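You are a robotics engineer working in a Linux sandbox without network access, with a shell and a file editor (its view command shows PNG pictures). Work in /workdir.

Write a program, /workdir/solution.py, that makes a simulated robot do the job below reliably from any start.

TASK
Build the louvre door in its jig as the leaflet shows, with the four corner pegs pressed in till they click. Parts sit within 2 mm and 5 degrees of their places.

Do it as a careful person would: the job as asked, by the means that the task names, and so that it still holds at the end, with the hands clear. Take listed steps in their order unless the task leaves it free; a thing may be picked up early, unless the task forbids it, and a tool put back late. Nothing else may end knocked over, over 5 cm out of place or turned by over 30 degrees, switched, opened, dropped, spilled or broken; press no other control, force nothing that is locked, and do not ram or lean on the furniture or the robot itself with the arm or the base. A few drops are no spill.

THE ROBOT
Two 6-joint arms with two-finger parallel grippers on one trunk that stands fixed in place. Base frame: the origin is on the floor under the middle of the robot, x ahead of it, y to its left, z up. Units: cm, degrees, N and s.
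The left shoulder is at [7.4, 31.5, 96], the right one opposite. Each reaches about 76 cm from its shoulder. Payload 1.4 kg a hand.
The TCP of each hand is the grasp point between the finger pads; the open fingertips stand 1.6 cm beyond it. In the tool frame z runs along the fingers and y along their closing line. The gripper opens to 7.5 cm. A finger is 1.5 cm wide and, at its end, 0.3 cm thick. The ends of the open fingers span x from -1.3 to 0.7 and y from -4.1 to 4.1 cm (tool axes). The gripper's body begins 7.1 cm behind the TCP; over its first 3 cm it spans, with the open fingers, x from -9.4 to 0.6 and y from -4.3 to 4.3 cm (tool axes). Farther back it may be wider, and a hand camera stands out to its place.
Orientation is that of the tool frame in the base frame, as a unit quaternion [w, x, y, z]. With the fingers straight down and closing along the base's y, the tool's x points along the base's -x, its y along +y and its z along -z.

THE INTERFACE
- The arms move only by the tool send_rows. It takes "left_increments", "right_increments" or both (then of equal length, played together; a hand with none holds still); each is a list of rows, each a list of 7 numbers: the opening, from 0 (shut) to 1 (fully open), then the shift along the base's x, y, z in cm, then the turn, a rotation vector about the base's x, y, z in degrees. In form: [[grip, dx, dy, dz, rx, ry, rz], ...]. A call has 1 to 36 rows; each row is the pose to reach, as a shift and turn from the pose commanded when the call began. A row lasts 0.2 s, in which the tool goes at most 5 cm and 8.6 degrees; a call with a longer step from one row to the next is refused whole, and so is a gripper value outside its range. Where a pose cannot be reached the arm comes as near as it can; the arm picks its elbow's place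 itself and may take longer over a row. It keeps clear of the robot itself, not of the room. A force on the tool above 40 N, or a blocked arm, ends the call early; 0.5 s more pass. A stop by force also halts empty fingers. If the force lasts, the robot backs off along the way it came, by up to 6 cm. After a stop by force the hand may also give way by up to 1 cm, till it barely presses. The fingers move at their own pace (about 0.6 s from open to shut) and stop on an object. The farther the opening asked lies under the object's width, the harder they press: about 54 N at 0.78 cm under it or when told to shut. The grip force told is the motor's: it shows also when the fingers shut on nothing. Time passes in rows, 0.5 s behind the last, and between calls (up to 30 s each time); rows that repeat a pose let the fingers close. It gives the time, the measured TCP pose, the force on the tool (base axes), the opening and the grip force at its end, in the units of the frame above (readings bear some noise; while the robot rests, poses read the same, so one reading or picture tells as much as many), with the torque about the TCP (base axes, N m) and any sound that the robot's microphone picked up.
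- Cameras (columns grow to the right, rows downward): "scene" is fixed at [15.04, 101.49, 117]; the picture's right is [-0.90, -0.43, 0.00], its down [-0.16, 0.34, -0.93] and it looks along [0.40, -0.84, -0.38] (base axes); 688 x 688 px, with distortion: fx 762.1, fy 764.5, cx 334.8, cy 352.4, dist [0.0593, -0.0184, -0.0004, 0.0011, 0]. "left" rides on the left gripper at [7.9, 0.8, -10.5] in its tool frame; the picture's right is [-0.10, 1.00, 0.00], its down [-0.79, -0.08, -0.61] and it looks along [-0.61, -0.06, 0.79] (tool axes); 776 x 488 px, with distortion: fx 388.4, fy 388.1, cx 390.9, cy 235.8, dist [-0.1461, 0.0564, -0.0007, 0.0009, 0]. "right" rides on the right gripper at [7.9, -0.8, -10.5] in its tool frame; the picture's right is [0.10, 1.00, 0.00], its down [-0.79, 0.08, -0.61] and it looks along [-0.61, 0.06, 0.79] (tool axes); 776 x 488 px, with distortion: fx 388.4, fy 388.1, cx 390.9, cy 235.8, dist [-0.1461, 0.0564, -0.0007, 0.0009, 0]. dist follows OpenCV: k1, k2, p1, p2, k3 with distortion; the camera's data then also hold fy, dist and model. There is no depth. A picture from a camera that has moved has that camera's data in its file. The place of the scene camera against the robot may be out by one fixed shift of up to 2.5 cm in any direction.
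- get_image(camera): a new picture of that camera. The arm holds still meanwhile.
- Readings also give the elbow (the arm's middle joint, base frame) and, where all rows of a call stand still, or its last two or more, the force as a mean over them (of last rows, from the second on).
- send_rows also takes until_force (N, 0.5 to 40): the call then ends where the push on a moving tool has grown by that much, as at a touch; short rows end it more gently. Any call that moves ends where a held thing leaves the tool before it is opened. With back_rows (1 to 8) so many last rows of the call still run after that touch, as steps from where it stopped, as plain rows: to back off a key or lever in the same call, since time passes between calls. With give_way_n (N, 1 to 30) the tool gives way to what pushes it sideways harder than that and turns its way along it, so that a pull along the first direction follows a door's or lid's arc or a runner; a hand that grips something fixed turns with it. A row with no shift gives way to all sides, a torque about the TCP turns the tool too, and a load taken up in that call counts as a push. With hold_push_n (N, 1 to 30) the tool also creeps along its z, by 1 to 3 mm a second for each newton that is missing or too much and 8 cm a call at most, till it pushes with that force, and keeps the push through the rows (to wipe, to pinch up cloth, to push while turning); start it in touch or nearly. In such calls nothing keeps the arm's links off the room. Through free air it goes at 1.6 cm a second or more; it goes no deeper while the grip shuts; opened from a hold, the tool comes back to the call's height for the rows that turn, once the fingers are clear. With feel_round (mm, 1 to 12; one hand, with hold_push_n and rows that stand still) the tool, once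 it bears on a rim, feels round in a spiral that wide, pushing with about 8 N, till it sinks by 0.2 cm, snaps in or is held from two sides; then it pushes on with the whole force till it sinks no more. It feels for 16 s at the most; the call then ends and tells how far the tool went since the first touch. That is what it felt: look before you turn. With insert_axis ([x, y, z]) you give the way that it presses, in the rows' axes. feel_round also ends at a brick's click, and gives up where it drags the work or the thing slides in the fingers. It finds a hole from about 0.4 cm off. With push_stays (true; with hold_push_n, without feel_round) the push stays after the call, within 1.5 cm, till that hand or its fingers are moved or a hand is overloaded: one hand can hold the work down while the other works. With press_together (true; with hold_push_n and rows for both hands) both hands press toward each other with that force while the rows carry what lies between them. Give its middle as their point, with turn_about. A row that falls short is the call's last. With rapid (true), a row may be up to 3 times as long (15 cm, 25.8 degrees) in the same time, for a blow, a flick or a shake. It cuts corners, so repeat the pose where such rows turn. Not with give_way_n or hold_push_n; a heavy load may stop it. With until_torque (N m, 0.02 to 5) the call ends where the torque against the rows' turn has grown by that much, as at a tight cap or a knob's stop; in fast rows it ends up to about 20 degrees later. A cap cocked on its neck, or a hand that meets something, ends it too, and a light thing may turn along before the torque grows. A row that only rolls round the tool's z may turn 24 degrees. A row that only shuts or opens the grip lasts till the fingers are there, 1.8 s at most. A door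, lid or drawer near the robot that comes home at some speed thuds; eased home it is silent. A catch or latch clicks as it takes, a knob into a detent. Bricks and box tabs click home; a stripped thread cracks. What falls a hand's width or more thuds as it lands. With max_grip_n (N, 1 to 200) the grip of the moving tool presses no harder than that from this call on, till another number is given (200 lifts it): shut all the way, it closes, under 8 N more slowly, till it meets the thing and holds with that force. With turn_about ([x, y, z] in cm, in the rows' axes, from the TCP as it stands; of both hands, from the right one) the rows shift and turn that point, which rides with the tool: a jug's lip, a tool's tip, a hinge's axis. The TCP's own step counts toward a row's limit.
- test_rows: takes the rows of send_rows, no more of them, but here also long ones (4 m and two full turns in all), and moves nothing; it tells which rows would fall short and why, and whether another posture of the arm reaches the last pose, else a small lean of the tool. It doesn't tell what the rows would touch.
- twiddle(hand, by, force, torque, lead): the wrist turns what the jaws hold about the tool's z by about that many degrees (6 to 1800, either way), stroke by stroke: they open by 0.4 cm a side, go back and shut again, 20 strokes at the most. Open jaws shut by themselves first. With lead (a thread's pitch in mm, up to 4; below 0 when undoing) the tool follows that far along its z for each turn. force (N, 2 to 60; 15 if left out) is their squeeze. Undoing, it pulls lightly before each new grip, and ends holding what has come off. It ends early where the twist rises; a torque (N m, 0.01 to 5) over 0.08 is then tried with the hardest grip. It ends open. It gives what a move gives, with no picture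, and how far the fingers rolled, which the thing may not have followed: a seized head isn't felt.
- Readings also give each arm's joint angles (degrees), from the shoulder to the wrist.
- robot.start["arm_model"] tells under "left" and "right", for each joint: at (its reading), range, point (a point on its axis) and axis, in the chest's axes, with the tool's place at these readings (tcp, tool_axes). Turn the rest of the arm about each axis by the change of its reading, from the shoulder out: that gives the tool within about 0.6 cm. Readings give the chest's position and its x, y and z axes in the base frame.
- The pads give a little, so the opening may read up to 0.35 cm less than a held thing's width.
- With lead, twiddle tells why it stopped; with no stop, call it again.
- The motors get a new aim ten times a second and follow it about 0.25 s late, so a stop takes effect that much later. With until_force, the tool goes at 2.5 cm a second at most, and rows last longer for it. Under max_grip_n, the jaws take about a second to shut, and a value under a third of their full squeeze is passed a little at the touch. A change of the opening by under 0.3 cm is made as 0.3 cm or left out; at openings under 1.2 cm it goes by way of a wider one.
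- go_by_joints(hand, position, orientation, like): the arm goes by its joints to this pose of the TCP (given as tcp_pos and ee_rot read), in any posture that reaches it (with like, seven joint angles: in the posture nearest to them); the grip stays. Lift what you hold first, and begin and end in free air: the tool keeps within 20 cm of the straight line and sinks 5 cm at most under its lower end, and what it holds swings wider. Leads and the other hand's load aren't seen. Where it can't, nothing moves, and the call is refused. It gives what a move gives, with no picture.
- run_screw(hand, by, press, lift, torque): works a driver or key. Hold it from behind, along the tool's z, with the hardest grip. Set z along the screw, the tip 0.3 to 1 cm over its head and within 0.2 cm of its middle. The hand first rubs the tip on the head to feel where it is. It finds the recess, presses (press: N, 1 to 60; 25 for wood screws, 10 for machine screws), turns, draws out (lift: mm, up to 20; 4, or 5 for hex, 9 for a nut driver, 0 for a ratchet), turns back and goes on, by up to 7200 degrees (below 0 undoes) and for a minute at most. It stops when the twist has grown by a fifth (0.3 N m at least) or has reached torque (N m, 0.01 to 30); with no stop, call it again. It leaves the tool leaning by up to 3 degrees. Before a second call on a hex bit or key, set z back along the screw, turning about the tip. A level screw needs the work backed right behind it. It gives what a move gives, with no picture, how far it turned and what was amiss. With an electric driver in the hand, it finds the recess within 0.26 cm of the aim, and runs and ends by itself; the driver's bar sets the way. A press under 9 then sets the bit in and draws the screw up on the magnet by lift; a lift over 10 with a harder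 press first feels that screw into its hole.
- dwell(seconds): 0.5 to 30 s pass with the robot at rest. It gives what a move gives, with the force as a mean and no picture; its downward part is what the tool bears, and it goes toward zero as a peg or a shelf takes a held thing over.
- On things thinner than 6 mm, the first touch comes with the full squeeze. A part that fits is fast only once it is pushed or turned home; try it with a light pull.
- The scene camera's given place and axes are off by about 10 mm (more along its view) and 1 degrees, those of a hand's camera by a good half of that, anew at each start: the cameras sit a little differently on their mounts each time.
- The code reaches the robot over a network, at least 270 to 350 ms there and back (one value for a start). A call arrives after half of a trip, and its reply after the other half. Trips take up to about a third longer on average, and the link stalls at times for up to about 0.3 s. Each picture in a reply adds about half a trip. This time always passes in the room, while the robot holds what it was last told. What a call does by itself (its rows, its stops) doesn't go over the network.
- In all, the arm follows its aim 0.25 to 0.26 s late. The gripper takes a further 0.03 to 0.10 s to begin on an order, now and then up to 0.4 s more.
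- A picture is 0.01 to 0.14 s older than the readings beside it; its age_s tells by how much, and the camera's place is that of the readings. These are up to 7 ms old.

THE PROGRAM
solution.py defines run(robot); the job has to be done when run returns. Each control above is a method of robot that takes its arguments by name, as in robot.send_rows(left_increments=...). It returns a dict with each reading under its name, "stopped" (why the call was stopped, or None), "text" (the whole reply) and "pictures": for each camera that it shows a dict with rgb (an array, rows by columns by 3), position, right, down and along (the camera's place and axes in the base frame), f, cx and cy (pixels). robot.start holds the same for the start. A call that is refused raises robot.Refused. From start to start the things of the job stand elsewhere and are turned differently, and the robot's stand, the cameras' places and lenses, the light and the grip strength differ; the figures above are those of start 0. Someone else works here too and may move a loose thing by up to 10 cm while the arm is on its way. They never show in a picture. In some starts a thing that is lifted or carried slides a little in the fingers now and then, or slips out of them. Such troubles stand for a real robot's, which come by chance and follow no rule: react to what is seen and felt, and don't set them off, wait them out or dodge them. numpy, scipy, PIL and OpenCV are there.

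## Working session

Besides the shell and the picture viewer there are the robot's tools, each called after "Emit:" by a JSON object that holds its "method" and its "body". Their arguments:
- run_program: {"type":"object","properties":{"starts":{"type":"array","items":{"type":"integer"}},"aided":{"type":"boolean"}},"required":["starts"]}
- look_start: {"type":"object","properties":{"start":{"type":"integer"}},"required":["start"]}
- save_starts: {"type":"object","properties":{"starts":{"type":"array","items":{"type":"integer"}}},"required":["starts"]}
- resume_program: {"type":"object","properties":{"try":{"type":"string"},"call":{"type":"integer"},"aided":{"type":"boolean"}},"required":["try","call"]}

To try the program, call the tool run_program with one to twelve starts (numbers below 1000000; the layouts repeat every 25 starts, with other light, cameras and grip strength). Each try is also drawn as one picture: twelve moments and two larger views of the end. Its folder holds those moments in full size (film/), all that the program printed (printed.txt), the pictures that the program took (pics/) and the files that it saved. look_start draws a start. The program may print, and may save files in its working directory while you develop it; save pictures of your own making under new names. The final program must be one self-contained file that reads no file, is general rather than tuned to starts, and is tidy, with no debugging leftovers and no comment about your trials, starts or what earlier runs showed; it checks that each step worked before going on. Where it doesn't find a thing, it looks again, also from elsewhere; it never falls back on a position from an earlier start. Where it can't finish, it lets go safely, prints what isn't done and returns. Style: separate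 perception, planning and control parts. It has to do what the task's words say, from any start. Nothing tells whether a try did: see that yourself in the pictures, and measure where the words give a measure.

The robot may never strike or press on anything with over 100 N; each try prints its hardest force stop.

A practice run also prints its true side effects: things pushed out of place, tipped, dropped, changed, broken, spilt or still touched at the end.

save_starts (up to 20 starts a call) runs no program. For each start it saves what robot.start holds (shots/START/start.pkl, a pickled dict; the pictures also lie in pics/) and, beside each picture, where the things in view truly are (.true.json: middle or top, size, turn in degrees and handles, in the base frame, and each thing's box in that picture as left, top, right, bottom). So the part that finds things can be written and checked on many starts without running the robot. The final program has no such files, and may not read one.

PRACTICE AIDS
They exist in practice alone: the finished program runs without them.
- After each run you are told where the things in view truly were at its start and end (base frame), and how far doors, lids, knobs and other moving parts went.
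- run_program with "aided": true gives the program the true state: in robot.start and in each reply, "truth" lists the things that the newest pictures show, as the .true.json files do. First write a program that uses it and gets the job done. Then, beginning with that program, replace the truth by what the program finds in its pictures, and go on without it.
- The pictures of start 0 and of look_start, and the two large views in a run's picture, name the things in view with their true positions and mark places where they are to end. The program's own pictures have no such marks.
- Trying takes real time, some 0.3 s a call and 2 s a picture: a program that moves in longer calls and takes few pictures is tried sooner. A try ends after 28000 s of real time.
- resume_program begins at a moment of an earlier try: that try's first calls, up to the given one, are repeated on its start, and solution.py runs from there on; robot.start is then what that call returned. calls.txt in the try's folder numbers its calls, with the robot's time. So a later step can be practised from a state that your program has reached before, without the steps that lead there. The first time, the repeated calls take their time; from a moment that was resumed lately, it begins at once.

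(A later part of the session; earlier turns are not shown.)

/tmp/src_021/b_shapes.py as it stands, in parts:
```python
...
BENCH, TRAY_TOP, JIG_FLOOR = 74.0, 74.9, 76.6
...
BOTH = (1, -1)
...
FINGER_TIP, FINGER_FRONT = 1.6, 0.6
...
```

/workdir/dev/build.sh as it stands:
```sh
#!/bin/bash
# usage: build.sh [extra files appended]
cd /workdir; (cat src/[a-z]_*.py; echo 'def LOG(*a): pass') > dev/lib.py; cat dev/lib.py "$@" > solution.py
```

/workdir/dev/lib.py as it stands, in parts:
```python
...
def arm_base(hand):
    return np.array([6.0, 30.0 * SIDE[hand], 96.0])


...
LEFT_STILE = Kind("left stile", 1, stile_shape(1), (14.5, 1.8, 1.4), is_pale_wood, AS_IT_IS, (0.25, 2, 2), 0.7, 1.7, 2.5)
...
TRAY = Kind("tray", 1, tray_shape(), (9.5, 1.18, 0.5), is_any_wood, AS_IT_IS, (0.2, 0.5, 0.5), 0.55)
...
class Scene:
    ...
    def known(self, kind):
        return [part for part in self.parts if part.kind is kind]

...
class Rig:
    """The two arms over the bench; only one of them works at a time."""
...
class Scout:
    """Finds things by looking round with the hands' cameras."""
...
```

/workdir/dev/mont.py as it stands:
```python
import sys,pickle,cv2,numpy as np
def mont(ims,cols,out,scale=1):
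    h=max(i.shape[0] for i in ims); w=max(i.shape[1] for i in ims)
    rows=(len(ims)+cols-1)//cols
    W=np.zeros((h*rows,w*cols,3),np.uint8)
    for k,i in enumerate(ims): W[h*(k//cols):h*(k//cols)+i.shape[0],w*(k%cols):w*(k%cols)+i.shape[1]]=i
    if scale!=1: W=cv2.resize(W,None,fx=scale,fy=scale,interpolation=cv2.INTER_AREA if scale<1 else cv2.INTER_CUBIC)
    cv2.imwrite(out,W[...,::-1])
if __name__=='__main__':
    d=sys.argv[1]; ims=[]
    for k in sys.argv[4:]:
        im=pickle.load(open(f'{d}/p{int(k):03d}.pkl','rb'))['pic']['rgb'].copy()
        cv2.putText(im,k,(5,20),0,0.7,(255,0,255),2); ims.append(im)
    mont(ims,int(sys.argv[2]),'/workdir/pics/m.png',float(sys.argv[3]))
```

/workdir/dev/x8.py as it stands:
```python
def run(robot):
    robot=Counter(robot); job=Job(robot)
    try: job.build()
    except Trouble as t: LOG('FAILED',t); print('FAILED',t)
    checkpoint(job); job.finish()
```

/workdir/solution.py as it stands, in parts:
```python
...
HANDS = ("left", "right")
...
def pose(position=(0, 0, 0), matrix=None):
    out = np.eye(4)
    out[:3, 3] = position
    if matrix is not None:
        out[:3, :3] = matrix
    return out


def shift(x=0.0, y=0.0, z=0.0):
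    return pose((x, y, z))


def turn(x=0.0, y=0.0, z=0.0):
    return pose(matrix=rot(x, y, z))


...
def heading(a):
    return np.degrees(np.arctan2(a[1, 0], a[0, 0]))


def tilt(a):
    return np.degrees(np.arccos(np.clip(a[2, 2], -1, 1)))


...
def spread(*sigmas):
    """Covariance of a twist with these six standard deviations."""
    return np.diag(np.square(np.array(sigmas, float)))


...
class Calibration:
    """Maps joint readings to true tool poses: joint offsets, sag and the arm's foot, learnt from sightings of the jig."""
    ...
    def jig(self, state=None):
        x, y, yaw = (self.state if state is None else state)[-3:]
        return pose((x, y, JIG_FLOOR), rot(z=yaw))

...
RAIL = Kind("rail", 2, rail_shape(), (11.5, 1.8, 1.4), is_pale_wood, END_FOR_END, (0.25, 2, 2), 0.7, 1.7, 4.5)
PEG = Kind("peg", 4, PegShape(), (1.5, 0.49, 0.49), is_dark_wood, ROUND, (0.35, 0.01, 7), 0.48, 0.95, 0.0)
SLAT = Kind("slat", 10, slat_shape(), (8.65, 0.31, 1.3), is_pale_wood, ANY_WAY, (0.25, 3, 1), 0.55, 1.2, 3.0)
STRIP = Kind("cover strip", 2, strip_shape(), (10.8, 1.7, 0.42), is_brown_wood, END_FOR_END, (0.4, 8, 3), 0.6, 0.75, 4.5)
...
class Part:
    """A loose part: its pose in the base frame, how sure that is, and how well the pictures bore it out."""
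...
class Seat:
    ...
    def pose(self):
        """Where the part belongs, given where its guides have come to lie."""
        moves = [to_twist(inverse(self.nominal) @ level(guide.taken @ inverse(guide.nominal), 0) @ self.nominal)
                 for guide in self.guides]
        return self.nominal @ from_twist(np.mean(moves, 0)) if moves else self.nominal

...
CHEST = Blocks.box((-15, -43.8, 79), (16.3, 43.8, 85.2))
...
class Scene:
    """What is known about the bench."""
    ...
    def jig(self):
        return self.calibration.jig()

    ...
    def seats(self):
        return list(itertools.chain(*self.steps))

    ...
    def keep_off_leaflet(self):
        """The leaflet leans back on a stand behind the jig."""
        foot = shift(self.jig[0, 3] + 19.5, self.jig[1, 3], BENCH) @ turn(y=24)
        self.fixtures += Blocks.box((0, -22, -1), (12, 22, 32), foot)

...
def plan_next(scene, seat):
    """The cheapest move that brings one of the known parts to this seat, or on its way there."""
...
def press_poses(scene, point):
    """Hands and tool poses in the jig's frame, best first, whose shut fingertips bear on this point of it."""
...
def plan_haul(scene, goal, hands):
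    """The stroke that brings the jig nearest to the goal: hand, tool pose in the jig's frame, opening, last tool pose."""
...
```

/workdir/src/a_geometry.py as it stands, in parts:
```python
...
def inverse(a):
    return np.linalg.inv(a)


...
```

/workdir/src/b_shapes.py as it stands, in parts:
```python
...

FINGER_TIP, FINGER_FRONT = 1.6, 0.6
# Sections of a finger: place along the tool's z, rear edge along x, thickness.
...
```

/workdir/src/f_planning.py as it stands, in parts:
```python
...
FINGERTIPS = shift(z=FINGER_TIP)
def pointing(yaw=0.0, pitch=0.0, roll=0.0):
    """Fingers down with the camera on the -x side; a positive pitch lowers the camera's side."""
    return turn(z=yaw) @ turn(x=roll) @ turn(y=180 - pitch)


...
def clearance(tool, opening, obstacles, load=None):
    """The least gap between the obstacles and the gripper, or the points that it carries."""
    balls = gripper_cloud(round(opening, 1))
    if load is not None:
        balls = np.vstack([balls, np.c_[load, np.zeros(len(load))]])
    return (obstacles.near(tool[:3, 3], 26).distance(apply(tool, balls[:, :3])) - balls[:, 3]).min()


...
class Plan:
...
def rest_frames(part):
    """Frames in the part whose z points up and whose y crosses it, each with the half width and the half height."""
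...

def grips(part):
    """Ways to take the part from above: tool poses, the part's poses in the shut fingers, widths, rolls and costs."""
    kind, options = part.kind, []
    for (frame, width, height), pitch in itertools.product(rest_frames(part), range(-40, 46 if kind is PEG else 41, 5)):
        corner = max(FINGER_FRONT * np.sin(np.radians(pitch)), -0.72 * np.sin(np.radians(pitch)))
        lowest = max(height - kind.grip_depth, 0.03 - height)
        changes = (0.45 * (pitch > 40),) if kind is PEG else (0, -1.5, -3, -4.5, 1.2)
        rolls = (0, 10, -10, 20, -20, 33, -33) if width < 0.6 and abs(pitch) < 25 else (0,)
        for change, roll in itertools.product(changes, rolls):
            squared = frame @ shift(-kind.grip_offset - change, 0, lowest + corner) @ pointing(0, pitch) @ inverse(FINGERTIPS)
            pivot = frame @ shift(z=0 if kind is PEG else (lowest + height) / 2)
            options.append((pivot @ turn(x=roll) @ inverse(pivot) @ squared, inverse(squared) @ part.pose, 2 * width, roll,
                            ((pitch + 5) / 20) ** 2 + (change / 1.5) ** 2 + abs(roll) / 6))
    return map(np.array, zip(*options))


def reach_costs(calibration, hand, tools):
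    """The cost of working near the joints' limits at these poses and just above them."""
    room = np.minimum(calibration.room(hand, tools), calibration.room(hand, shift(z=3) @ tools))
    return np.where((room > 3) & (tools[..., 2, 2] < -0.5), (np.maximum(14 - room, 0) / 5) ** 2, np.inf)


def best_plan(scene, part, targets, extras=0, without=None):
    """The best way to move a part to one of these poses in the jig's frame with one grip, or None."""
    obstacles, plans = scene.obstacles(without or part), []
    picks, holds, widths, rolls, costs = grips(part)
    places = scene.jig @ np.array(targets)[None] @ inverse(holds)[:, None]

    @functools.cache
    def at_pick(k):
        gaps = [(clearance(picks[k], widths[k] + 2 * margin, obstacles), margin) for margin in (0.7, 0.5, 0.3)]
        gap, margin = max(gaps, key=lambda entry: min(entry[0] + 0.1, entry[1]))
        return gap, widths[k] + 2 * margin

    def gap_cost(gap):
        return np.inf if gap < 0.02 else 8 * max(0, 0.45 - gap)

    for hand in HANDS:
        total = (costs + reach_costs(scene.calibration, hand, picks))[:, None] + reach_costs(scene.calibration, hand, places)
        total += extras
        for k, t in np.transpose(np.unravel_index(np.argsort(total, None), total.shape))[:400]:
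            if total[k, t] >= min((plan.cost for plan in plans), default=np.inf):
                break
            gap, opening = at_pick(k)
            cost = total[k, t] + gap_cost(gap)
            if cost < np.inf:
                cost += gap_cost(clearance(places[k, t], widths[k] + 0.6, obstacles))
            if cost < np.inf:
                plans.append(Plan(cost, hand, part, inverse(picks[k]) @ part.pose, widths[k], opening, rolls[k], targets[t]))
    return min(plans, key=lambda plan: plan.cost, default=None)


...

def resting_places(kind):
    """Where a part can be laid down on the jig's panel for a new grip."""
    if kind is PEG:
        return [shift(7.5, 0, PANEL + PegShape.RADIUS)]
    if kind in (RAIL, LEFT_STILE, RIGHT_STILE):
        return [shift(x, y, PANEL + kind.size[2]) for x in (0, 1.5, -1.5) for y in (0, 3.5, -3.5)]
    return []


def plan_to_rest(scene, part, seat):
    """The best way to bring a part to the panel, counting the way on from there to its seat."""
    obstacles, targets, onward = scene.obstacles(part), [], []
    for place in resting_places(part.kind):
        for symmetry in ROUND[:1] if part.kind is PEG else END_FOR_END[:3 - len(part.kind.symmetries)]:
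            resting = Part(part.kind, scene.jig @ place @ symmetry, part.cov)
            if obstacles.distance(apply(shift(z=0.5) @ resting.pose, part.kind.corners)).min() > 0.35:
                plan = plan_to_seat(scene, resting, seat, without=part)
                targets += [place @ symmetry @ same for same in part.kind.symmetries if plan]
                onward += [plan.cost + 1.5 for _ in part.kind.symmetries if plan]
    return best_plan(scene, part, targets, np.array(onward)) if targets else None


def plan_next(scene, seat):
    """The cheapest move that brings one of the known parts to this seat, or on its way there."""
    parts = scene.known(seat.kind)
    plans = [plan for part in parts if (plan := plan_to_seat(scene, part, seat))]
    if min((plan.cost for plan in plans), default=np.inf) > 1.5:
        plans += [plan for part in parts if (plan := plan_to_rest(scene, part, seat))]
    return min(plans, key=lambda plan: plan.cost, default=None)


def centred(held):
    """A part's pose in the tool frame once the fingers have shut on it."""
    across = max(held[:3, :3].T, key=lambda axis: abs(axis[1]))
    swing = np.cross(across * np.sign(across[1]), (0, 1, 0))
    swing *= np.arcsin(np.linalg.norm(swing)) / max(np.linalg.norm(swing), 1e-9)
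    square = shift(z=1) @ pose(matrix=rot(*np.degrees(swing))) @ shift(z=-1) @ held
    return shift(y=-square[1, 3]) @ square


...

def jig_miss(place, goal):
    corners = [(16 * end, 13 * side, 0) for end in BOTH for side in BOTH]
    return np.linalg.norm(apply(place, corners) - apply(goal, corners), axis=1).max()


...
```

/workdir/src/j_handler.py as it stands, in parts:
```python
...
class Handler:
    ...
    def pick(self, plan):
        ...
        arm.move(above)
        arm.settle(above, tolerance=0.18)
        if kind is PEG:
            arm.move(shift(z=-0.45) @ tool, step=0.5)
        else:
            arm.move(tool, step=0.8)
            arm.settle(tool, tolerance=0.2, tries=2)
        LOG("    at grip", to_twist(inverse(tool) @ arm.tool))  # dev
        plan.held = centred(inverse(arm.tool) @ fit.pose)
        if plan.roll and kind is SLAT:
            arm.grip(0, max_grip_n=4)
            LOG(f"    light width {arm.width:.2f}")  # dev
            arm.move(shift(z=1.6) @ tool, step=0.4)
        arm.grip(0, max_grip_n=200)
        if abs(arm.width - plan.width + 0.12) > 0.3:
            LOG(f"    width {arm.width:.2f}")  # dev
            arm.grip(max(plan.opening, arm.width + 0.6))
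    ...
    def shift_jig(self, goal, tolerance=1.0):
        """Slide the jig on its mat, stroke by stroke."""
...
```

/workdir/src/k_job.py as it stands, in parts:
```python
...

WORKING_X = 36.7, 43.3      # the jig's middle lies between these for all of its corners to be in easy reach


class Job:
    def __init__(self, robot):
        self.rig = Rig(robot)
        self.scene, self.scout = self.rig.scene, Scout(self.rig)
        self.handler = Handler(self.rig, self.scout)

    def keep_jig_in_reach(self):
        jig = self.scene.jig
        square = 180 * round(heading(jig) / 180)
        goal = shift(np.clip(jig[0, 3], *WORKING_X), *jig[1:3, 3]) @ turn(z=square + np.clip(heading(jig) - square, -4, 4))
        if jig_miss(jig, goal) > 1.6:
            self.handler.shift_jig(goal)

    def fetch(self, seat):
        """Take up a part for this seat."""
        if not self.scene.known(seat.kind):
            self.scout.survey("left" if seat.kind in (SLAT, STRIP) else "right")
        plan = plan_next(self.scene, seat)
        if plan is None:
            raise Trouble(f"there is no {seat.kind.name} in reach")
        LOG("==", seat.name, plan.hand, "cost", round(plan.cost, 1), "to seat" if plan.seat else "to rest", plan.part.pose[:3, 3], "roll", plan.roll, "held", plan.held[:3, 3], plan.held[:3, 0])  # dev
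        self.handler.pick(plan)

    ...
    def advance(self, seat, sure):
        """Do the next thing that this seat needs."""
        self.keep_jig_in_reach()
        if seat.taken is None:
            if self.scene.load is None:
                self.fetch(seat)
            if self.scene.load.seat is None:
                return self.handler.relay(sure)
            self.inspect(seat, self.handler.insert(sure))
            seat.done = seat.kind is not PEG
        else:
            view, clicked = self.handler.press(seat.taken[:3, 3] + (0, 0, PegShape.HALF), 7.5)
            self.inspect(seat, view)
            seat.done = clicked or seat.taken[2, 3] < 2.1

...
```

```bash
cd /workdir/dev && cat > chk.py <<'E'
import ast,builtins,sys,symtable,re
src=open('/workdir/solution.py').read(); t=symtable.symtable(src,'s','exec')
top={s.get_name() for s in t.get_symbols() if s.is_assigned() or s.is_imported() or s.is_namespace()}|set(dir(builtins))
def walk(t):
    for s in t.get_symbols():
        if s.is_global() and s.is_referenced() and s.get_name() not in top: print('undefined',s.get_name(),'in',t.get_name())
    for c in t.get_children(): walk(c)
walk(t)
tree=ast.parse(src); defs={n.name for n in ast.walk(tree) if isinstance(n,(ast.FunctionDef,ast.ClassDef))}
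if len(sys.argv)>1:
    for d in sorted(defs|{n for n in top if n.isupper()}):
        if len(re.findall(r'\b'+d+r'\b',src))==1 and not d.startswith('__'): print('unused',d)
E
python3 chk.py; cat > t30.py <<'E'
from tools import *
def scene(x,y,n=4,yaw=0):
    c=Calibration(); c.state[-3:]=x,y,yaw; s=Scene(c); s.keep_off_leaflet()
    for seat in s.seats[:n]: seat.taken=seat.nominal
    return s
def show(p): return p and (p.hand,round(p.cost,1),'seat' if p.seat else ('rest',p.target[:2,3]),p.roll,p.held[:3,3],p.held[:3,0])
C=spread(*[.1]*6)
if __name__=='__main__':
  for x,y in ((43.3,14),(43.3,-1),(36.7,14)):
    s=scene(x,y); 
    for px,py,yaw in ((45,y-40,20),(64,y-45,80),(19,y-40,100)):
      s.parts=[Part(PEG,shift(px,py,74.49)@turn(z=yaw),C)]
      for seat in s.steps[2][1:3]:
        t=time.time(); print(x,y,px,seat.name,show(plan_next(s,seat)),round(time.time()-t,1))
    for seat in s.steps[2]:
        h,t=next(press_poses(s,seat.pose[:3,3]+(0,0,.8))); print(seat.name,h,round(180-tilt(t)),round(heading(t)),end='; ')
    print()
    s=scene(x,y,2); s.parts=[Part(RAIL,shift(x+4,y-33,76.3),C)]
    for seat in s.steps[1]: t=time.time(); print(seat.name,show(plan_next(s,seat)),round(time.time()-t,1))
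    s=scene(x,y,8)
    for px in (17,60,64.7,67.5):
        s.parts=[Part(SLAT,shift(px,y+28,76.4)@turn(z=90),C)]; t=time.time(); print(px,show(plan_next(s,s.steps[3][9])),round(time.time()-t,1))
    s=scene(x,y,18); s.parts=[Part(STRIP,shift(x+4,y+41,76.5),C)]
    for seat in s.steps[4]: print(seat.name,show(plan_next(s,seat)))
  for x,y,n,g in ((52.5,4,0,43.3),(47.5,14,0,43.3),(32.5,14,0,36.7),(43.3,4,20,50),(30,4,12,36.7)):
    s=scene(x,y,n); s.fixtures=CHEST; h,t,o,e=plan_haul(s,shift(g,y,76.6),HANDS); print(x,y,n,h,t[:3,3],round(180-tilt(t)),o,e[:3,3]-(s.jig@t)[:3,3])
E
python3 t30.py
```

```text
43.3 14 45 far right peg ('right', np.float64(26.6), ('rest', array([7.5, 0. ])), np.int64(0), array([-0.34,  0.  ,  1.89]), array([-0.71, -0.  ,  0.71])) 0.2
43.3 14 45 near left peg ('right', np.float64(14.6), 'seat', np.int64(0), array([-0.05,  0.  ,  1.54]), array([-0.77, -0.  ,  0.64])) 0.2
43.3 14 64 far right peg None 0.1
43.3 14 64 near left peg None 0.1
43.3 14 19 far right peg None 0.1
43.3 14 19 near left peg None 0.2
far left peg left 15 165; far right peg left 25 150; near left peg left 5 -120; near right peg right 5 -30; 
far rail ('right', np.float64(3.1), ('rest', array([-1.5, -3.5])), np.int64(0), array([-4.38,  0.  ,  2.62]), array([-0.97,  0.  ,  0.26])) 0.2
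near rail ('right', np.float64(0.2), 'seat', np.int64(0), array([-4.5,  0. ,  1.3]), array([-1.,  0.,  0.])) 0.0
17 None 0.3
60 None 0.4
64.7 None 0.3
67.5 None 0.1
left cover strip ('left', np.float64(1.8), 'seat', np.int64(0), array([-4.51,  0.  ,  1.72]), array([-1.  ,  0.  ,  0.09]))
right cover strip ('left', np.float64(1.8), 'seat', np.int64(0), array([-4.51,  0.  ,  1.72]), array([-1.  ,  0.  ,  0.09]))
43.3 -1 45 far right peg ('right', np.float64(9.7), 'seat', np.int64(0), array([-0.34, -0.  ,  1.89]), array([-0.71, -0.  ,  0.71])) 0.2
43.3 -1 45 near left peg ('right', np.float64(9.7), 'seat', np.int64(0), array([-0.34, -0.  ,  1.89]), array([-0.71, -0.  ,  0.71])) 0.2
43.3 -1 64 far right peg None 0.1
43.3 -1 64 near left peg None 0.1
43.3 -1 19 far right peg ('right', np.float64(6.7), 'seat', np.int64(0), array([0.03, 0.  , 1.56]), array([ 0.82, -0.  ,  0.57])) 0.1
43.3 -1 19 near left peg ('right', np.float64(6.7), 'seat', np.int64(0), array([0.03, 0.  , 1.56]), array([ 0.82, -0.  ,  0.57])) 0.1
far left peg left 20 150; far right peg right 20 -165; near left peg left 5 -120; near right peg right 5 120; 
far rail ('right', np.float64(5.3), 'seat', np.int64(0), array([-3.39,  0.  ,  4.56]), array([-0.77,  0.  ,  0.64])) 0.2
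near rail ('right', np.float64(0.0), 'seat', np.int64(0), array([-4.46,  0.  ,  0.97]), array([-1.  ,  0.  , -0.09])) 0.0
17 None 0.4
60 None 0.3
64.7 None 0.2
67.5 None 0.1
left cover strip ('left', np.float64(1.8), 'seat', np.int64(0), array([-4.51,  0.  ,  1.72]), array([-1.  ,  0.  ,  0.09]))
right cover strip ('left', np.float64(3.1), 'seat', np.int64(0), array([-4.27,  0.  ,  3.02]), array([-0.94,  0.  ,  0.34]))
36.7 14 45 far right peg ('right', np.float64(9.8), 'seat', np.int64(0), array([-0.34,  0.  ,  1.89]), array([-0.71, -0.  ,  0.71])) 0.1
36.7 14 45 near left peg ('right', np.float64(11.6), 'seat', np.int64(0), array([-0.34,  0.  ,  1.89]), array([-0.71, -0.  ,  0.71])) 0.2
36.7 14 64 far right peg None 0.1
36.7 14 64 near left peg None 0.1
36.7 14 19 far right peg None 0.1
36.7 14 19 near left peg None 0.1
far left peg left 5 -120; far right peg left 0 -105; near left peg left 5 -120; near right peg right 5 -60; 
far rail ('right', np.float64(1.6), ('rest', array([-1.5, -3.5])), np.int64(0), array([-4.5,  0. ,  1.3]), array([-1.,  0.,  0.])) 0.1
near rail ('right', np.float64(0.0), 'seat', np.int64(0), array([-4.46,  0.  ,  0.97]), array([-1.  ,  0.  , -0.09])) 0.0
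17 None 0.3
60 None 0.3
64.7 None 0.2
67.5 None 0.1
left cover strip ('left', np.float64(1.8), 'seat', np.int64(0), array([-4.51,  0.  ,  1.72]), array([-1.  ,  0.  ,  0.09]))
right cover strip ('left', np.float64(1.8), 'seat', np.int64(0), array([-4.51,  0.  ,  1.72]), array([-1.  ,  0.  ,  0.09]))
52.5 4 0 left [-15.19   9.3    1.8 ] 0 2.3899999999999997 [-9.2  0.   0. ]
47.5 14 0 right [-15.19  -9.3    1.8 ] 0 2.3899999999999997 [-4.2  0.   0. ]
32.5 14 0 left [15.19  9.3   1.8 ] 0 2.3899999999999997 [4.2 0.  0. ]
43.3 4 20 right [-12.7  -0.    2.7] 0 4.1 [6.7 0.  0. ]
30 4 12 left [12.7   0.41  2.83] 15 4.8 [6.7 0.  0. ]
```

```bash
cd /workdir && cat > dev/ed.py <<'E'
def edit(p,*pairs):
    p='/workdir/'+p; s=open(p).read()
    for a,b in pairs:
        assert s.count(a)==1,(p,a,s.count(a))
        s=s.replace(a,b)
    open(p,'w').write(s)
def block(p,start,end,new):
    """replace from the start marker up to (not including) the end marker"""
    p='/workdir/'+p; s=open(p).read(); assert s.count(start)==1,(start,s.count(start)); i=s.index(start); j=s.index(end,i+1) if end else len(s)
    open(p,'w').write(s[:i]+new+s[j:])
E
cd dev; python3 - <<'E'
from ed import *
block('src/f_planning.py','def grips(part):','def reach_costs','''def grips(part):
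    """Ways to take the part from above: tool poses, the part's poses in the shut fingers, widths, slants and costs.

    A slat or a peg may be met at a slant; it turns square to the fingers as they shut.
    """
    kind, options = part.kind, []
    pitches = np.arange(-40, 46 if kind is PEG else 41, 5)
    for frame, width, height in rest_frames(part):
        slants = [(0, 0)]
        if kind is PEG and height < 1:
            slants = list(itertools.product((0, 12, -12, 24, -24), (0, 25, -25)))
        elif width < 0.4:
            slants = [(roll, 0) for roll in (0, 10, -10, 20, -20, 27, -27, 33, -33)]
        lowest = max(height - kind.grip_depth, 0.03 - height)
        pivot = frame @ shift(z=0 if kind is PEG else (lowest + height) / 2)
        swings = np.array([pivot @ turn(z=yaw) @ turn(x=roll) @ inverse(pivot) for roll, yaw in slants])
        tips = np.array([(x, y * (width + 0.7), FINGER_TIP, 1) for x in (FINGER_FRONT, FINGER_REAR) for y in BOTH])
        for pitch in pitches:
            corner = max(FINGER_FRONT * np.sin(np.radians(pitch)), FINGER_REAR * np.sin(np.radians(pitch)))
            for change in (0.45 * (pitch > 40),) if kind is PEG else (0, -1.5, -3, -4.5, 1.2):
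                square = frame @ shift(-kind.grip_offset - change, 0, lowest + corner) @ pointing(0, pitch) @ inverse(FINGERTIPS)
                held, tools = inverse(square) @ part.pose, swings @ square
                tools[:, 2, 3] += np.maximum(0, frame[2, 3] - height + 0.03 - (tools[:, 2] @ tips.T).min(1))
                options += [(tool, held, 2 * width, roll, ((pitch + 5) / 20) ** 2 + (change / 1.5) ** 2 + abs(roll) / 4 + abs(yaw) / 6)
                            for tool, (roll, yaw) in zip(tools, slants)]
    return map(np.array, zip(*options))


''')
block('src/f_planning.py','def centred(held):','\n\n# =====','''def centred(kind, held):
    """A part's pose in the tool frame once the fingers have shut on it."""
    across = max(held[:3, :3].T, key=lambda axis: abs(axis[1]))
    if kind is PEG:
        across = np.cross(held[:3, 0], np.cross((0, 1, 0), held[:3, 0]))
    swing = Rotation.align_vectors([(0, 1, 0)], [across * np.sign(across[1])])[0].as_matrix()
    square = shift(z=1) @ pose(matrix=swing) @ shift(z=-1) @ held
    return shift(y=-square[1, 3]) @ square
''')
edit('src/f_planning.py',('cost += gap_cost(clearance(places[k, t], widths[k] + 0.6, obstacles))','cost += gap_cost(clearance(places[k, t], widths[k] + 0.6, obstacles) + 0.8 * (part.kind is SLAT))'),
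("for k, t in np.transpose(np.unravel_index(np.argsort(total, None), total.shape))[:400]:","for k, t in np.transpose(np.unravel_index(np.argsort(total, None)[:3000], total.shape)):"))
edit('src/b_shapes.py',('FINGER_TIP, FINGER_FRONT = 1.6, 0.6','FINGER_TIP, FINGER_FRONT, FINGER_REAR = 1.6, 0.6, -0.72'))
edit('src/j_handler.py',('centred(inverse(arm.tool)','centred(kind, inverse(arm.tool)'))
block('src/k_job.py','WORKING_X =','    def fetch','''class Job:
    def __init__(self, robot):
        self.rig = Rig(robot)
        self.scene, self.scout = self.rig.scene, Scout(self.rig)
        self.handler = Handler(self.rig, self.scout)

    def keep_jig_in_reach(self, seat):
        goal = working_place(self.scene, self.scout.first_jig, seat)
        if jig_miss(self.scene.jig, goal) > 1.6:
            self.handler.shift_jig(goal)

''')
edit('src/k_job.py',('self.keep_jig_in_reach()','self.keep_jig_in_reach(seat)'))
edit('src/f_planning.py',('def jig_miss(','''def working_place(scene, first_jig, seat):
    """The nearest place for the jig from which the arms reach all of it, and it can't tip over the bench's edge."""
    x, y = scene.jig[:2, 3]
    nearest = 36.7
    if seat.kind in (SLAT, STRIP) or seat.kind is PEG and (scene.jig @ seat.pose)[0, 3] < x:
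        nearest = max([nearest, first_jig[0, 3] - 9] + [tray.pose[0, 3] - 9 for tray in scene.known(TRAY)])
    farthest = min(39.8 + abs(y) / 3, 43.3) if seat.kind not in (SLAT, STRIP) else 44
    square = 180 * round(heading(scene.jig) / 180)
    return shift(max(min(x, farthest), nearest), y, JIG_FLOOR) @ turn(z=square + np.clip(heading(scene.jig) - square, -4, 4))


def jig_miss('''))
E
cd ..; dev/build.sh dev/hooks.py dev/x8.py; cd dev; python3 chk.py; sed -i 's/return p and (p.hand,round(p.cost,1),.*/return p and f"{p.hand} {p.cost:.1f} {not p.seat and p.target[:2,3]} roll {p.roll} {p.held[:3,3]} {p.held[:3,0]}"/' t30.py; python3 t30.py | grep "^[0-9]" | head -30
```

```text
43.3 14 45 far right peg right 16.6 False roll -24 [-0.15  0.18  1.86] [-0.87 -0.39 -0.3 ] 0.5
43.3 14 45 near left peg right 14.6 False roll 0 [-0.05  0.    1.54] [-0.77 -0.    0.64] 0.6
43.3 14 64 far right peg right 11.9 False roll 24 [-0.15 -0.18  1.86] [ 0.87 -0.    0.5 ] 0.4
43.3 14 64 near left peg right 11.9 False roll 24 [-0.15 -0.18  1.86] [ 0.87 -0.    0.5 ] 0.5
43.3 14 19 far right peg right 9.6 False roll -12 [-0.11  0.05  1.75] [ 0.82 -0.    0.57] 0.4
43.3 14 19 near left peg right 9.6 False roll -12 [-0.11  0.05  1.75] [ 0.82 -0.    0.57] 0.5
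17 left 8.9 False roll 27 [-3.   -0.32  1.62] [-1. -0.  0.] 0.3
60 left 2.6 False roll 10 [-3.   -0.12  1.49] [ 1.   -0.    0.09] 0.0
64.7 left 5.3 False roll 20 [-3.   -0.24  1.46] [ 1.   -0.    0.09] 0.0
67.5 left 7.4 False roll -27 [-2.93  0.32  2.25] [-0.98 -0.    0.17] 0.0
43.3 -1 45 far right peg right 9.7 False roll 0 [-0.34 -0.    1.89] [-0.71 -0.    0.71] 0.6
43.3 -1 45 near left peg right 9.7 False roll 0 [-0.34 -0.    1.89] [-0.71 -0.    0.71] 0.6
43.3 -1 64 far right peg right 13.7 False roll -24 [-0.15  0.18  1.86] [-0.87  0.   -0.5 ] 0.5
43.3 -1 64 near left peg right 13.7 False roll -24 [-0.15  0.18  1.86] [-0.87  0.   -0.5 ] 0.6
43.3 -1 19 far right peg right 6.7 False roll 0 [0.03 0.   1.56] [ 0.82 -0.    0.57] 0.4
43.3 -1 19 near left peg right 6.7 False roll 0 [0.03 0.   1.56] [ 0.82 -0.    0.57] 0.5
17 left 8.9 False roll -27 [-3.    0.32  1.62] [ 1. -0. -0.] 0.3
60 left 2.5 False roll -10 [-3.    0.12  1.49] [-1.    0.   -0.09] 0.0
64.7 left 5.0 False roll -20 [-3.    0.24  1.46] [-1.    0.   -0.09] 0.0
67.5 left 6.8 False roll -27 [-3.    0.32  1.42] [-1.   -0.   -0.09] 0.0
36.7 14 45 far right peg right 9.8 False roll 0 [-0.34  0.    1.89] [-0.71 -0.    0.71] 0.6
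36.7 14 45 near left peg right 11.6 False roll 0 [-0.34  0.    1.89] [-0.71 -0.    0.71] 0.6
36.7 14 64 far right peg right 11.9 False roll 24 [-0.15 -0.18  1.86] [ 0.87 -0.    0.5 ] 0.5
36.7 14 64 near left peg right 11.9 False roll 24 [-0.15 -0.18  1.86] [ 0.87 -0.    0.5 ] 0.6
36.7 14 19 far right peg right 9.6 False roll -12 [-0.11  0.05  1.75] [ 0.82 -0.    0.57] 0.5
36.7 14 19 near left peg right 9.6 False roll -12 [-0.11  0.05  1.75] [ 0.82 -0.    0.57] 0.6
17 left 8.9 False roll 27 [-3.   -0.32  1.62] [-1. -0.  0.] 0.2
60 left 3.2 False roll -10 [-2.98  0.12  2.  ] [-1.    0.    0.09] 0.0
64.7 left 6.8 False roll -27 [-3.    0.32  1.42] [-1.   -0.   -0.09] 0.0
67.5 left 9.3 False roll 27 [-4.18 -0.32  2.04] [ 1.   -0.   -0.09] 0.1
```

```bash
cd /workdir/dev; python3 - <<'E'
from ed import *
edit('src/f_planning.py',
('def grips(part):','def grips(part, for_seat):'),
('''    A slat or a peg may be met at a slant; it turns square to the fingers as they shut.
''','''    A slat or a peg may be met at a slant; it turns square to the fingers as they shut.
    A lying peg is stood up by taking it at 45 degrees and leaning the hand as far the other way.
'''),
('''    pitches = np.arange(-40, 46 if kind is PEG else 41, 5)
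''',''),
('''        slants = [(0, 0)]
        if kind is PEG and height < 1:
''','''        pitches, slants = range(-40, 41, 5), [(0, 0)]
        if kind is PEG and height < 1 and for_seat:
            pitches = [45]
        elif kind is PEG and height < 1:
'''))
block('src/f_planning.py','def best_plan(','def resting_places','''def best_plan(scene, part, targets, extras=0, seat=None, without=None):
    """The best way to move a part to one of these poses in the jig's frame with one grip, or None."""
    obstacles, best = scene.obstacles(without or part), None
    picks, holds, widths, rolls, costs = grips(part, seat is not None)
    places = scene.jig @ np.array(targets)[None] @ inverse(holds)[:, None]

    def gap_cost(gap):
        return np.inf if gap < 0.02 else 8 * max(0, 0.45 - gap)

    @functools.cache
    def at_pick(k):
        gaps = [(clearance(picks[k], widths[k] + 2 * margin, obstacles), margin) for margin in (0.7, 0.5, 0.3)]
        gap, margin = max(gaps, key=lambda entry: min(entry[0] + 0.1, entry[1]))
        return gap_cost(gap), widths[k] + 2 * margin

    def at_place(hand, k, t):
        cost = gap_cost(clearance(places[k, t], widths[k] + 0.6, obstacles) + 0.8 * (part.kind is SLAT))
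        if seat and cost < np.inf:
            stations = scene.jig @ seat.stations(targets[t] @ inverse(holds[k]))
            cost += reach_costs(scene.calibration, hand, stations[:2]).max()
        return cost

    for hand in HANDS:
        total = (costs + reach_costs(scene.calibration, hand, picks))[:, None] + extras
        total = total + reach_costs(scene.calibration, hand, places) / (2 if seat else 1)
        for k, t in np.transpose(np.unravel_index(np.argsort(total, None)[:3000], total.shape)):
            least = best.cost if best else np.inf
            if total[k, t] >= least:
                break
            cost, opening = at_pick(k)
            if total[k, t] + cost < least and (cost := total[k, t] + cost + at_place(hand, k, t)) < least:
                best = Plan(cost, hand, part, inverse(picks[k]) @ part.pose, widths[k], opening, rolls[k], targets[t], seat)
    return best


def plan_to_seat(scene, part, seat, without=None):
    return best_plan(scene, part, [seat.pose @ symmetry for symmetry in seat.kind.symmetries], 0, seat, without)


''')
E
cd ..; dev/build.sh dev/hooks.py dev/x8.py; cd dev; python3 chk.py; cat > t31.py <<'E'
from t30 import *
for x,y in ((43.3,14),(42.8,9),(41.1,4),(40.1,-1),(43.5,-1),(36.7,14),(36.7,4)):
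    s=scene(x,y); s.parts=[Part(PEG,s.jig@resting_places(PEG)[0],C)]
    print(x,y,[(p.hand[0],round(float(p.cost),1)) if (p:=plan_to_seat(s,s.parts[0],seat)) else None for seat in s.steps[2]],end=' ')
    s=scene(x,y,2); s.parts=[Part(RAIL,shift(x+6,y-33,76.3),C)]; print('far rail',show(plan_next(s,s.steps[1][0])))
    s=scene(x,y,0); s.parts=[Part(LEFT_STILE,shift(x+9,y-20,76.3),C)]; print('    left stile',show(plan_next(s,s.steps[0][0])))
E
python3 t31.py
```

```text
43.3 14 [('l', 9.7), ('l', 15.5), ('l', 9.7), ('l', 9.7)] far rail right 3.0 [-1.5 -3.5] roll 0 [-4.38  0.    2.62] [-0.97  0.    0.26]
    left stile left 3.0 False roll 0 [-3.37  0.    3.12] [-0.91  0.    0.42]
42.8 9 [('l', 9.7), ('r', 13.2), ('l', 9.7), ('l', 9.7)] far rail right 3.6 [-1.5 -3.5] roll 0 [-4.5  0.   1.3] [-1.  0.  0.]
    left stile right 1.8 [-1.5 -3.5] roll 0 [-2.51  0.    1.57] [-1.    0.    0.09]
41.1 4 [('l', 9.7), ('r', 9.7), ('l', 9.7), ('l', 9.7)] far rail right 3.3 [ 0.  -3.5] roll 0 [-4.46  0.    0.97] [-1.    0.   -0.09]
    left stile right 1.5 [-1.5 -3.5] roll 0 [-2.47  0.    1.15] [-1.    0.   -0.09]
40.1 -1 [('l', 9.7), ('r', 9.7), ('l', 9.7), ('l', 9.7)] far rail right 1.9 False roll 0 [-4.26  0.    3.05] [-0.94  0.    0.34]
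    left stile right 1.0 False roll 0 [-2.45  0.    2.11] [-0.97  0.    0.26]
43.5 -1 [('l', 10.0), ('r', 10.0), ('l', 9.7), ('l', 9.7)] far rail right 5.0 False roll 0 [-3.66  0.    4.22] [-0.82  0.    0.57]
    left stile right 1.6 [-1.5  3.5] roll 0 [-2.5  0.   1.3] [-1.  0.  0.]
36.7 14 [('l', 9.7), ('l', 9.7), ('l', 9.7), ('l', 9.7)] far rail right 1.6 [-1.5 -3.5] roll 0 [-4.5  0.   1.3] [-1.  0.  0.]
    left stile left 1.0 False roll 0 [-2.45  0.    2.11] [-0.97  0.    0.26]
36.7 4 [('l', 9.7), ('r', 9.7), ('l', 9.7), ('l', 9.7)] far rail right 1.6 False roll 0 [-4.26  0.    3.05] [-0.94  0.    0.34]
    left stile right 1.5 [1.5 0. ] roll 0 [-2.47  0.    1.15] [-1.    0.   -0.09]
```

```bash
cd /workdir/dev; python3 - <<'E'
from ed import *
edit('src/f_planning.py',
("    return np.where((room > 3) & (tools[..., 2, 2] < -0.5), (np.maximum(14 - room, 0) / 5) ** 2, np.inf)",
 "    stretch = np.linalg.norm(tools[..., :3, 3] - arm_base(hand), axis=-1) / 300\n    return np.where((room > 3) & (tools[..., 2, 2] < -0.5), (np.maximum(14 - room, 0) / 5) ** 2 + stretch, np.inf)"),
("abs(y) / 3, 43.3)","abs(y) / 3, 42.6)"),
("default=np.inf) > 1.5:","default=np.inf) > 2:"),("plan.cost + 1.5 for","plan.cost + 1.2 for"))
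E
cd ..; dev/build.sh dev/hooks.py dev/x8.py; cd dev; python3 chk.py
```

```text
(no output)
```

Emit:
{"method": "run_program", "body": {"starts": [45,46,38,42], "aided": true}}

```text
start 45: the program ran to its end; ended at 583 s after 334 calls; force stops 1, the hardest at 50 N; side effects: none; picture: runs/022_start45/film.png
truly, at the start (base frame, cm): louvre jig middle [37.5, 9.0, 75.8], turned -90.0 degrees; left slotted stile middle [37.0, -11.1, 76.3], turned -88.0 degrees; lapped rail middle [37.4, -24.1, 76.3], turned 2.0 degrees; cover strip middle [38.7, 54.8, 76.0], turned -91.0 degrees; right slotted stile middle [37.2, -17.5, 76.3], turned -88.0 degrees; lapped rail middle [37.6, -30.5, 76.3], turned 2.0 degrees; cover strip middle [38.6, 49.0, 76.0], turned -91.0 degrees; louvre slat middle [24.3, 37.4, 76.4], turned -91.0 degrees; louvre slat middle [27.4, 37.3, 76.4], turned -91.0 degrees; louvre slat middle [30.5, 37.3, 76.4], turned -91.0 degrees; louvre slat middle [33.6, 37.2, 76.4], turned -91.0 degrees; louvre slat middle [36.7, 37.1, 76.4], turned -91.0 degrees; louvre slat middle [39.8, 37.0, 76.4], turned -91.0 degrees; louvre slat middle [42.9, 37.0, 76.4], turned -91.0 degrees; louvre slat middle [46.0, 36.9, 76.4], turned -91.0 degrees; louvre slat middle [49.1, 36.8, 76.4], turned -91.0 degrees
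truly, at the end (base frame, cm): louvre jig middle [37.5, 9.0, 75.8], turned -90.0 degrees; left slotted stile middle [37.5, 18.7, 78.0], turned -90.0 degrees; lapped rail middle [24.8, 9.0, 78.0], turned 90.0 degrees; cover strip middle [38.7, 54.8, 76.0], turned -91.0 degrees; right slotted stile middle [37.5, -0.7, 78.0], turned -90.0 degrees; lapped rail middle [50.2, 9.1, 78.0], turned -90.0 degrees; cover strip middle [38.6, 49.0, 76.0], turned -91.0 degrees; louvre slat middle [24.3, 37.4, 76.4], turned -91.0 degrees; louvre slat middle [27.4, 37.3, 76.4], turned -91.0 degrees; louvre slat middle [30.5, 37.3, 76.4], turned -91.0 degrees; louvre slat middle [33.6, 37.2, 76.4], turned -91.0 degrees; louvre slat middle [36.7, 37.1, 76.4], turned -91.0 degrees; louvre slat middle [39.8, 37.0, 76.4], turned -91.0 degrees; louvre slat middle [42.9, 37.0, 76.4], turned -91.0 degrees; louvre slat middle [46.0, 36.9, 76.4], turned -91.0 degrees; louvre slat middle [49.1, 36.8, 76.4], turned -91.0 degrees
FAILED there is no peg in reach

start 46: the program ran to its end; ended at 334 s after 174 calls; force stops 0; side effects: none; picture: runs/022_start46/film.png
truly, at the start (base frame, cm): louvre jig middle [42.5, 14.0, 75.8], turned -90.0 degrees; left slotted stile middle [41.1, -5.1, 76.3], turned -90.0 degrees; lapped rail middle [41.1, -18.1, 76.3], turned 0.0 degrees; cover strip middle [40.2, 60.6, 76.0], turned -90.0 degrees; right slotted stile middle [41.1, -11.5, 76.3], turned -90.0 degrees; lapped rail middle [41.1, -24.5, 76.3], turned 0.0 degrees; cover strip middle [40.2, 54.8, 76.0], turned -90.0 degrees; louvre slat middle [26.2, 43.0, 76.4], turned -90.0 degrees; louvre slat middle [29.3, 43.0, 76.4], turned -90.0 degrees; louvre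 slat middle [32.4, 42.9, 76.4], turned -90.0 degrees; louvre slat middle [35.5, 42.9, 76.4], turned -90.0 degrees; louvre slat middle [38.6, 42.9, 76.4], turned -90.0 degrees; louvre slat middle [41.7, 42.9, 76.4], turned -90.0 degrees; louvre slat middle [44.8, 42.8, 76.4], turned -90.0 degrees; louvre slat middle [47.9, 42.8, 76.4], turned -90.0 degrees; louvre slat middle [51.0, 42.8, 76.4], turned -90.0 degrees
truly, at the end (base frame, cm): louvre jig middle [42.5, 14.0, 75.8], turned -90.0 degrees; left slotted stile middle [42.5, 23.7, 78.0], turned -90.0 degrees; lapped rail middle [29.8, 14.0, 78.0], turned 90.0 degrees; cover strip middle [40.2, 60.6, 76.0], turned -90.0 degrees; right slotted stile middle [42.5, 4.3, 78.0], turned -90.0 degrees; lapped rail middle [55.2, 14.0, 78.0], turned 90.0 degrees; cover strip middle [40.2, 54.8, 76.0], turned -90.0 degrees; louvre slat middle [26.2, 43.0, 76.4], turned -90.0 degrees; louvre slat middle [29.3, 43.0, 76.4], turned -90.0 degrees; louvre slat middle [32.4, 42.9, 76.4], turned -90.0 degrees; louvre slat middle [35.5, 42.9, 76.4], turned -90.0 degrees; louvre slat middle [38.6, 42.9, 76.4], turned -90.0 degrees; louvre slat middle [41.7, 42.9, 76.4], turned -90.0 degrees; louvre slat middle [44.8, 42.8, 76.4], turned -90.0 degrees; louvre slat middle [47.9, 42.8, 76.4], turned -90.0 degrees; louvre slat middle [51.0, 42.8, 76.4], turned -90.0 degrees
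FAILED there is no peg in reach

start 38: the program ran to its end; ended at 453 s after 239 calls; force stops 0; side effects: none; picture: runs/022_start38/film.png
truly, at the start (base frame, cm): louvre jig middle [52.5, 4.0, 75.8], turned -90.0 degrees; left slotted stile middle [52.5, -15.5, 76.3], turned -90.0 degrees; lapped rail middle [52.5, -28.5, 76.3], turned 0.0 degrees; cover strip middle [53.3, 49.9, 76.0], turned -89.0 degrees; right slotted stile middle [52.5, -21.9, 76.3], turned -90.0 degrees; lapped rail middle [52.5, -34.9, 76.3], turned 0.0 degrees; cover strip middle [53.4, 44.1, 76.0], turned -89.0 degrees; louvre slat middle [39.6, 32.0, 76.4], turned -89.0 degrees; louvre slat middle [42.7, 32.0, 76.4], turned -89.0 degrees; louvre slat middle [45.8, 32.1, 76.4], turned -89.0 degrees; louvre slat middle [48.9, 32.1, 76.4], turned -89.0 degrees; louvre slat middle [52.0, 32.2, 76.4], turned -89.0 degrees; louvre slat middle [55.1, 32.2, 76.4], turned -89.0 degrees; louvre slat middle [58.2, 32.3, 76.4], turned -89.0 degrees; louvre slat middle [61.3, 32.3, 76.4], turned -89.0 degrees; louvre slat middle [64.4, 32.4, 76.4], turned -89.0 degrees
truly, at the end (base frame, cm): louvre jig middle [42.3, 4.4, 75.7], turned -88.0 degrees; left slotted stile middle [42.0, 14.1, 77.9], turned -88.0 degrees; lapped rail middle [55.0, 4.7, 78.0], turned -88.0 degrees; cover strip middle [53.3, 49.9, 76.0], turned -89.0 degrees; right slotted stile middle [42.6, -5.4, 77.9], turned -88.0 degrees; lapped rail middle [29.6, 3.9, 77.8], turned 92.0 degrees; cover strip middle [53.4, 44.1, 76.0], turned -89.0 degrees; louvre slat middle [39.6, 32.0, 76.4], turned -89.0 degrees; louvre slat middle [42.7, 32.0, 76.4], turned -89.0 degrees; louvre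 slat middle [45.8, 32.1, 76.4], turned -89.0 degrees; louvre slat middle [48.9, 32.1, 76.4], turned -89.0 degrees; louvre slat middle [52.0, 32.2, 76.4], turned -89.0 degrees; louvre slat middle [55.1, 32.2, 76.4], turned -89.0 degrees; louvre slat middle [58.2, 32.3, 76.4], turned -89.0 degrees; louvre slat middle [61.3, 32.3, 76.4], turned -89.0 degrees; louvre slat middle [64.4, 32.4, 76.4], turned -89.0 degrees
FAILED there is no peg in reach

start 42: the program ran to its end; ended at 276 s after 134 calls; force stops 0; side effects: none; picture: runs/022_start42/film.png
truly, at the start (base frame, cm): louvre jig middle [32.5, 14.0, 75.8], turned -90.0 degrees; left slotted stile middle [32.4, -6.2, 76.3], turned -88.0 degrees; lapped rail middle [32.8, -19.1, 76.3], turned 2.0 degrees; cover strip middle [32.3, 59.9, 76.0], turned -95.0 degrees; right slotted stile middle [32.6, -12.5, 76.3], turned -88.0 degrees; lapped rail middle [33.0, -25.5, 76.3], turned 2.0 degrees; cover strip middle [31.8, 54.2, 76.0], turned -95.0 degrees; louvre slat middle [16.8, 43.5, 76.4], turned -95.0 degrees; louvre slat middle [19.9, 43.3, 76.4], turned -95.0 degrees; louvre slat middle [23.0, 43.0, 76.4], turned -95.0 degrees; louvre slat middle [26.1, 42.7, 76.4], turned -95.0 degrees; louvre slat middle [29.2, 42.4, 76.4], turned -95.0 degrees; louvre slat middle [32.3, 42.2, 76.4], turned -95.0 degrees; louvre slat middle [35.4, 41.9, 76.4], turned -95.0 degrees; louvre slat middle [38.4, 41.6, 76.4], turned -95.0 degrees; louvre slat middle [41.5, 41.3, 76.4], turned -95.0 degrees
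truly, at the end (base frame, cm): louvre jig middle [34.9, 14.7, 75.8], turned -92.0 degrees; left slotted stile middle [32.4, -6.2, 76.3], turned -88.0 degrees; lapped rail middle [32.8, -19.1, 76.3], turned 2.0 degrees; cover strip middle [32.3, 59.9, 76.0], turned -95.0 degrees; right slotted stile middle [32.6, -12.5, 76.3], turned -88.0 degrees; lapped rail middle [33.0, -25.5, 76.3], turned 2.0 degrees; cover strip middle [31.8, 54.2, 76.0], turned -95.0 degrees; louvre slat middle [16.8, 43.5, 76.4], turned -95.0 degrees; louvre slat middle [19.9, 43.3, 76.4], turned -95.0 degrees; louvre slat middle [23.0, 43.0, 76.4], turned -95.0 degrees; louvre slat middle [26.1, 42.7, 76.4], turned -95.0 degrees; louvre slat middle [29.2, 42.4, 76.4], turned -95.0 degrees; louvre slat middle [32.3, 42.2, 76.4], turned -95.0 degrees; louvre slat middle [35.4, 41.9, 76.4], turned -95.0 degrees; louvre slat middle [38.4, 41.6, 76.4], turned -95.0 degrees; louvre slat middle [41.5, 41.3, 76.4], turned -95.0 degrees
FAILED the jig cannot be held anywhere
```

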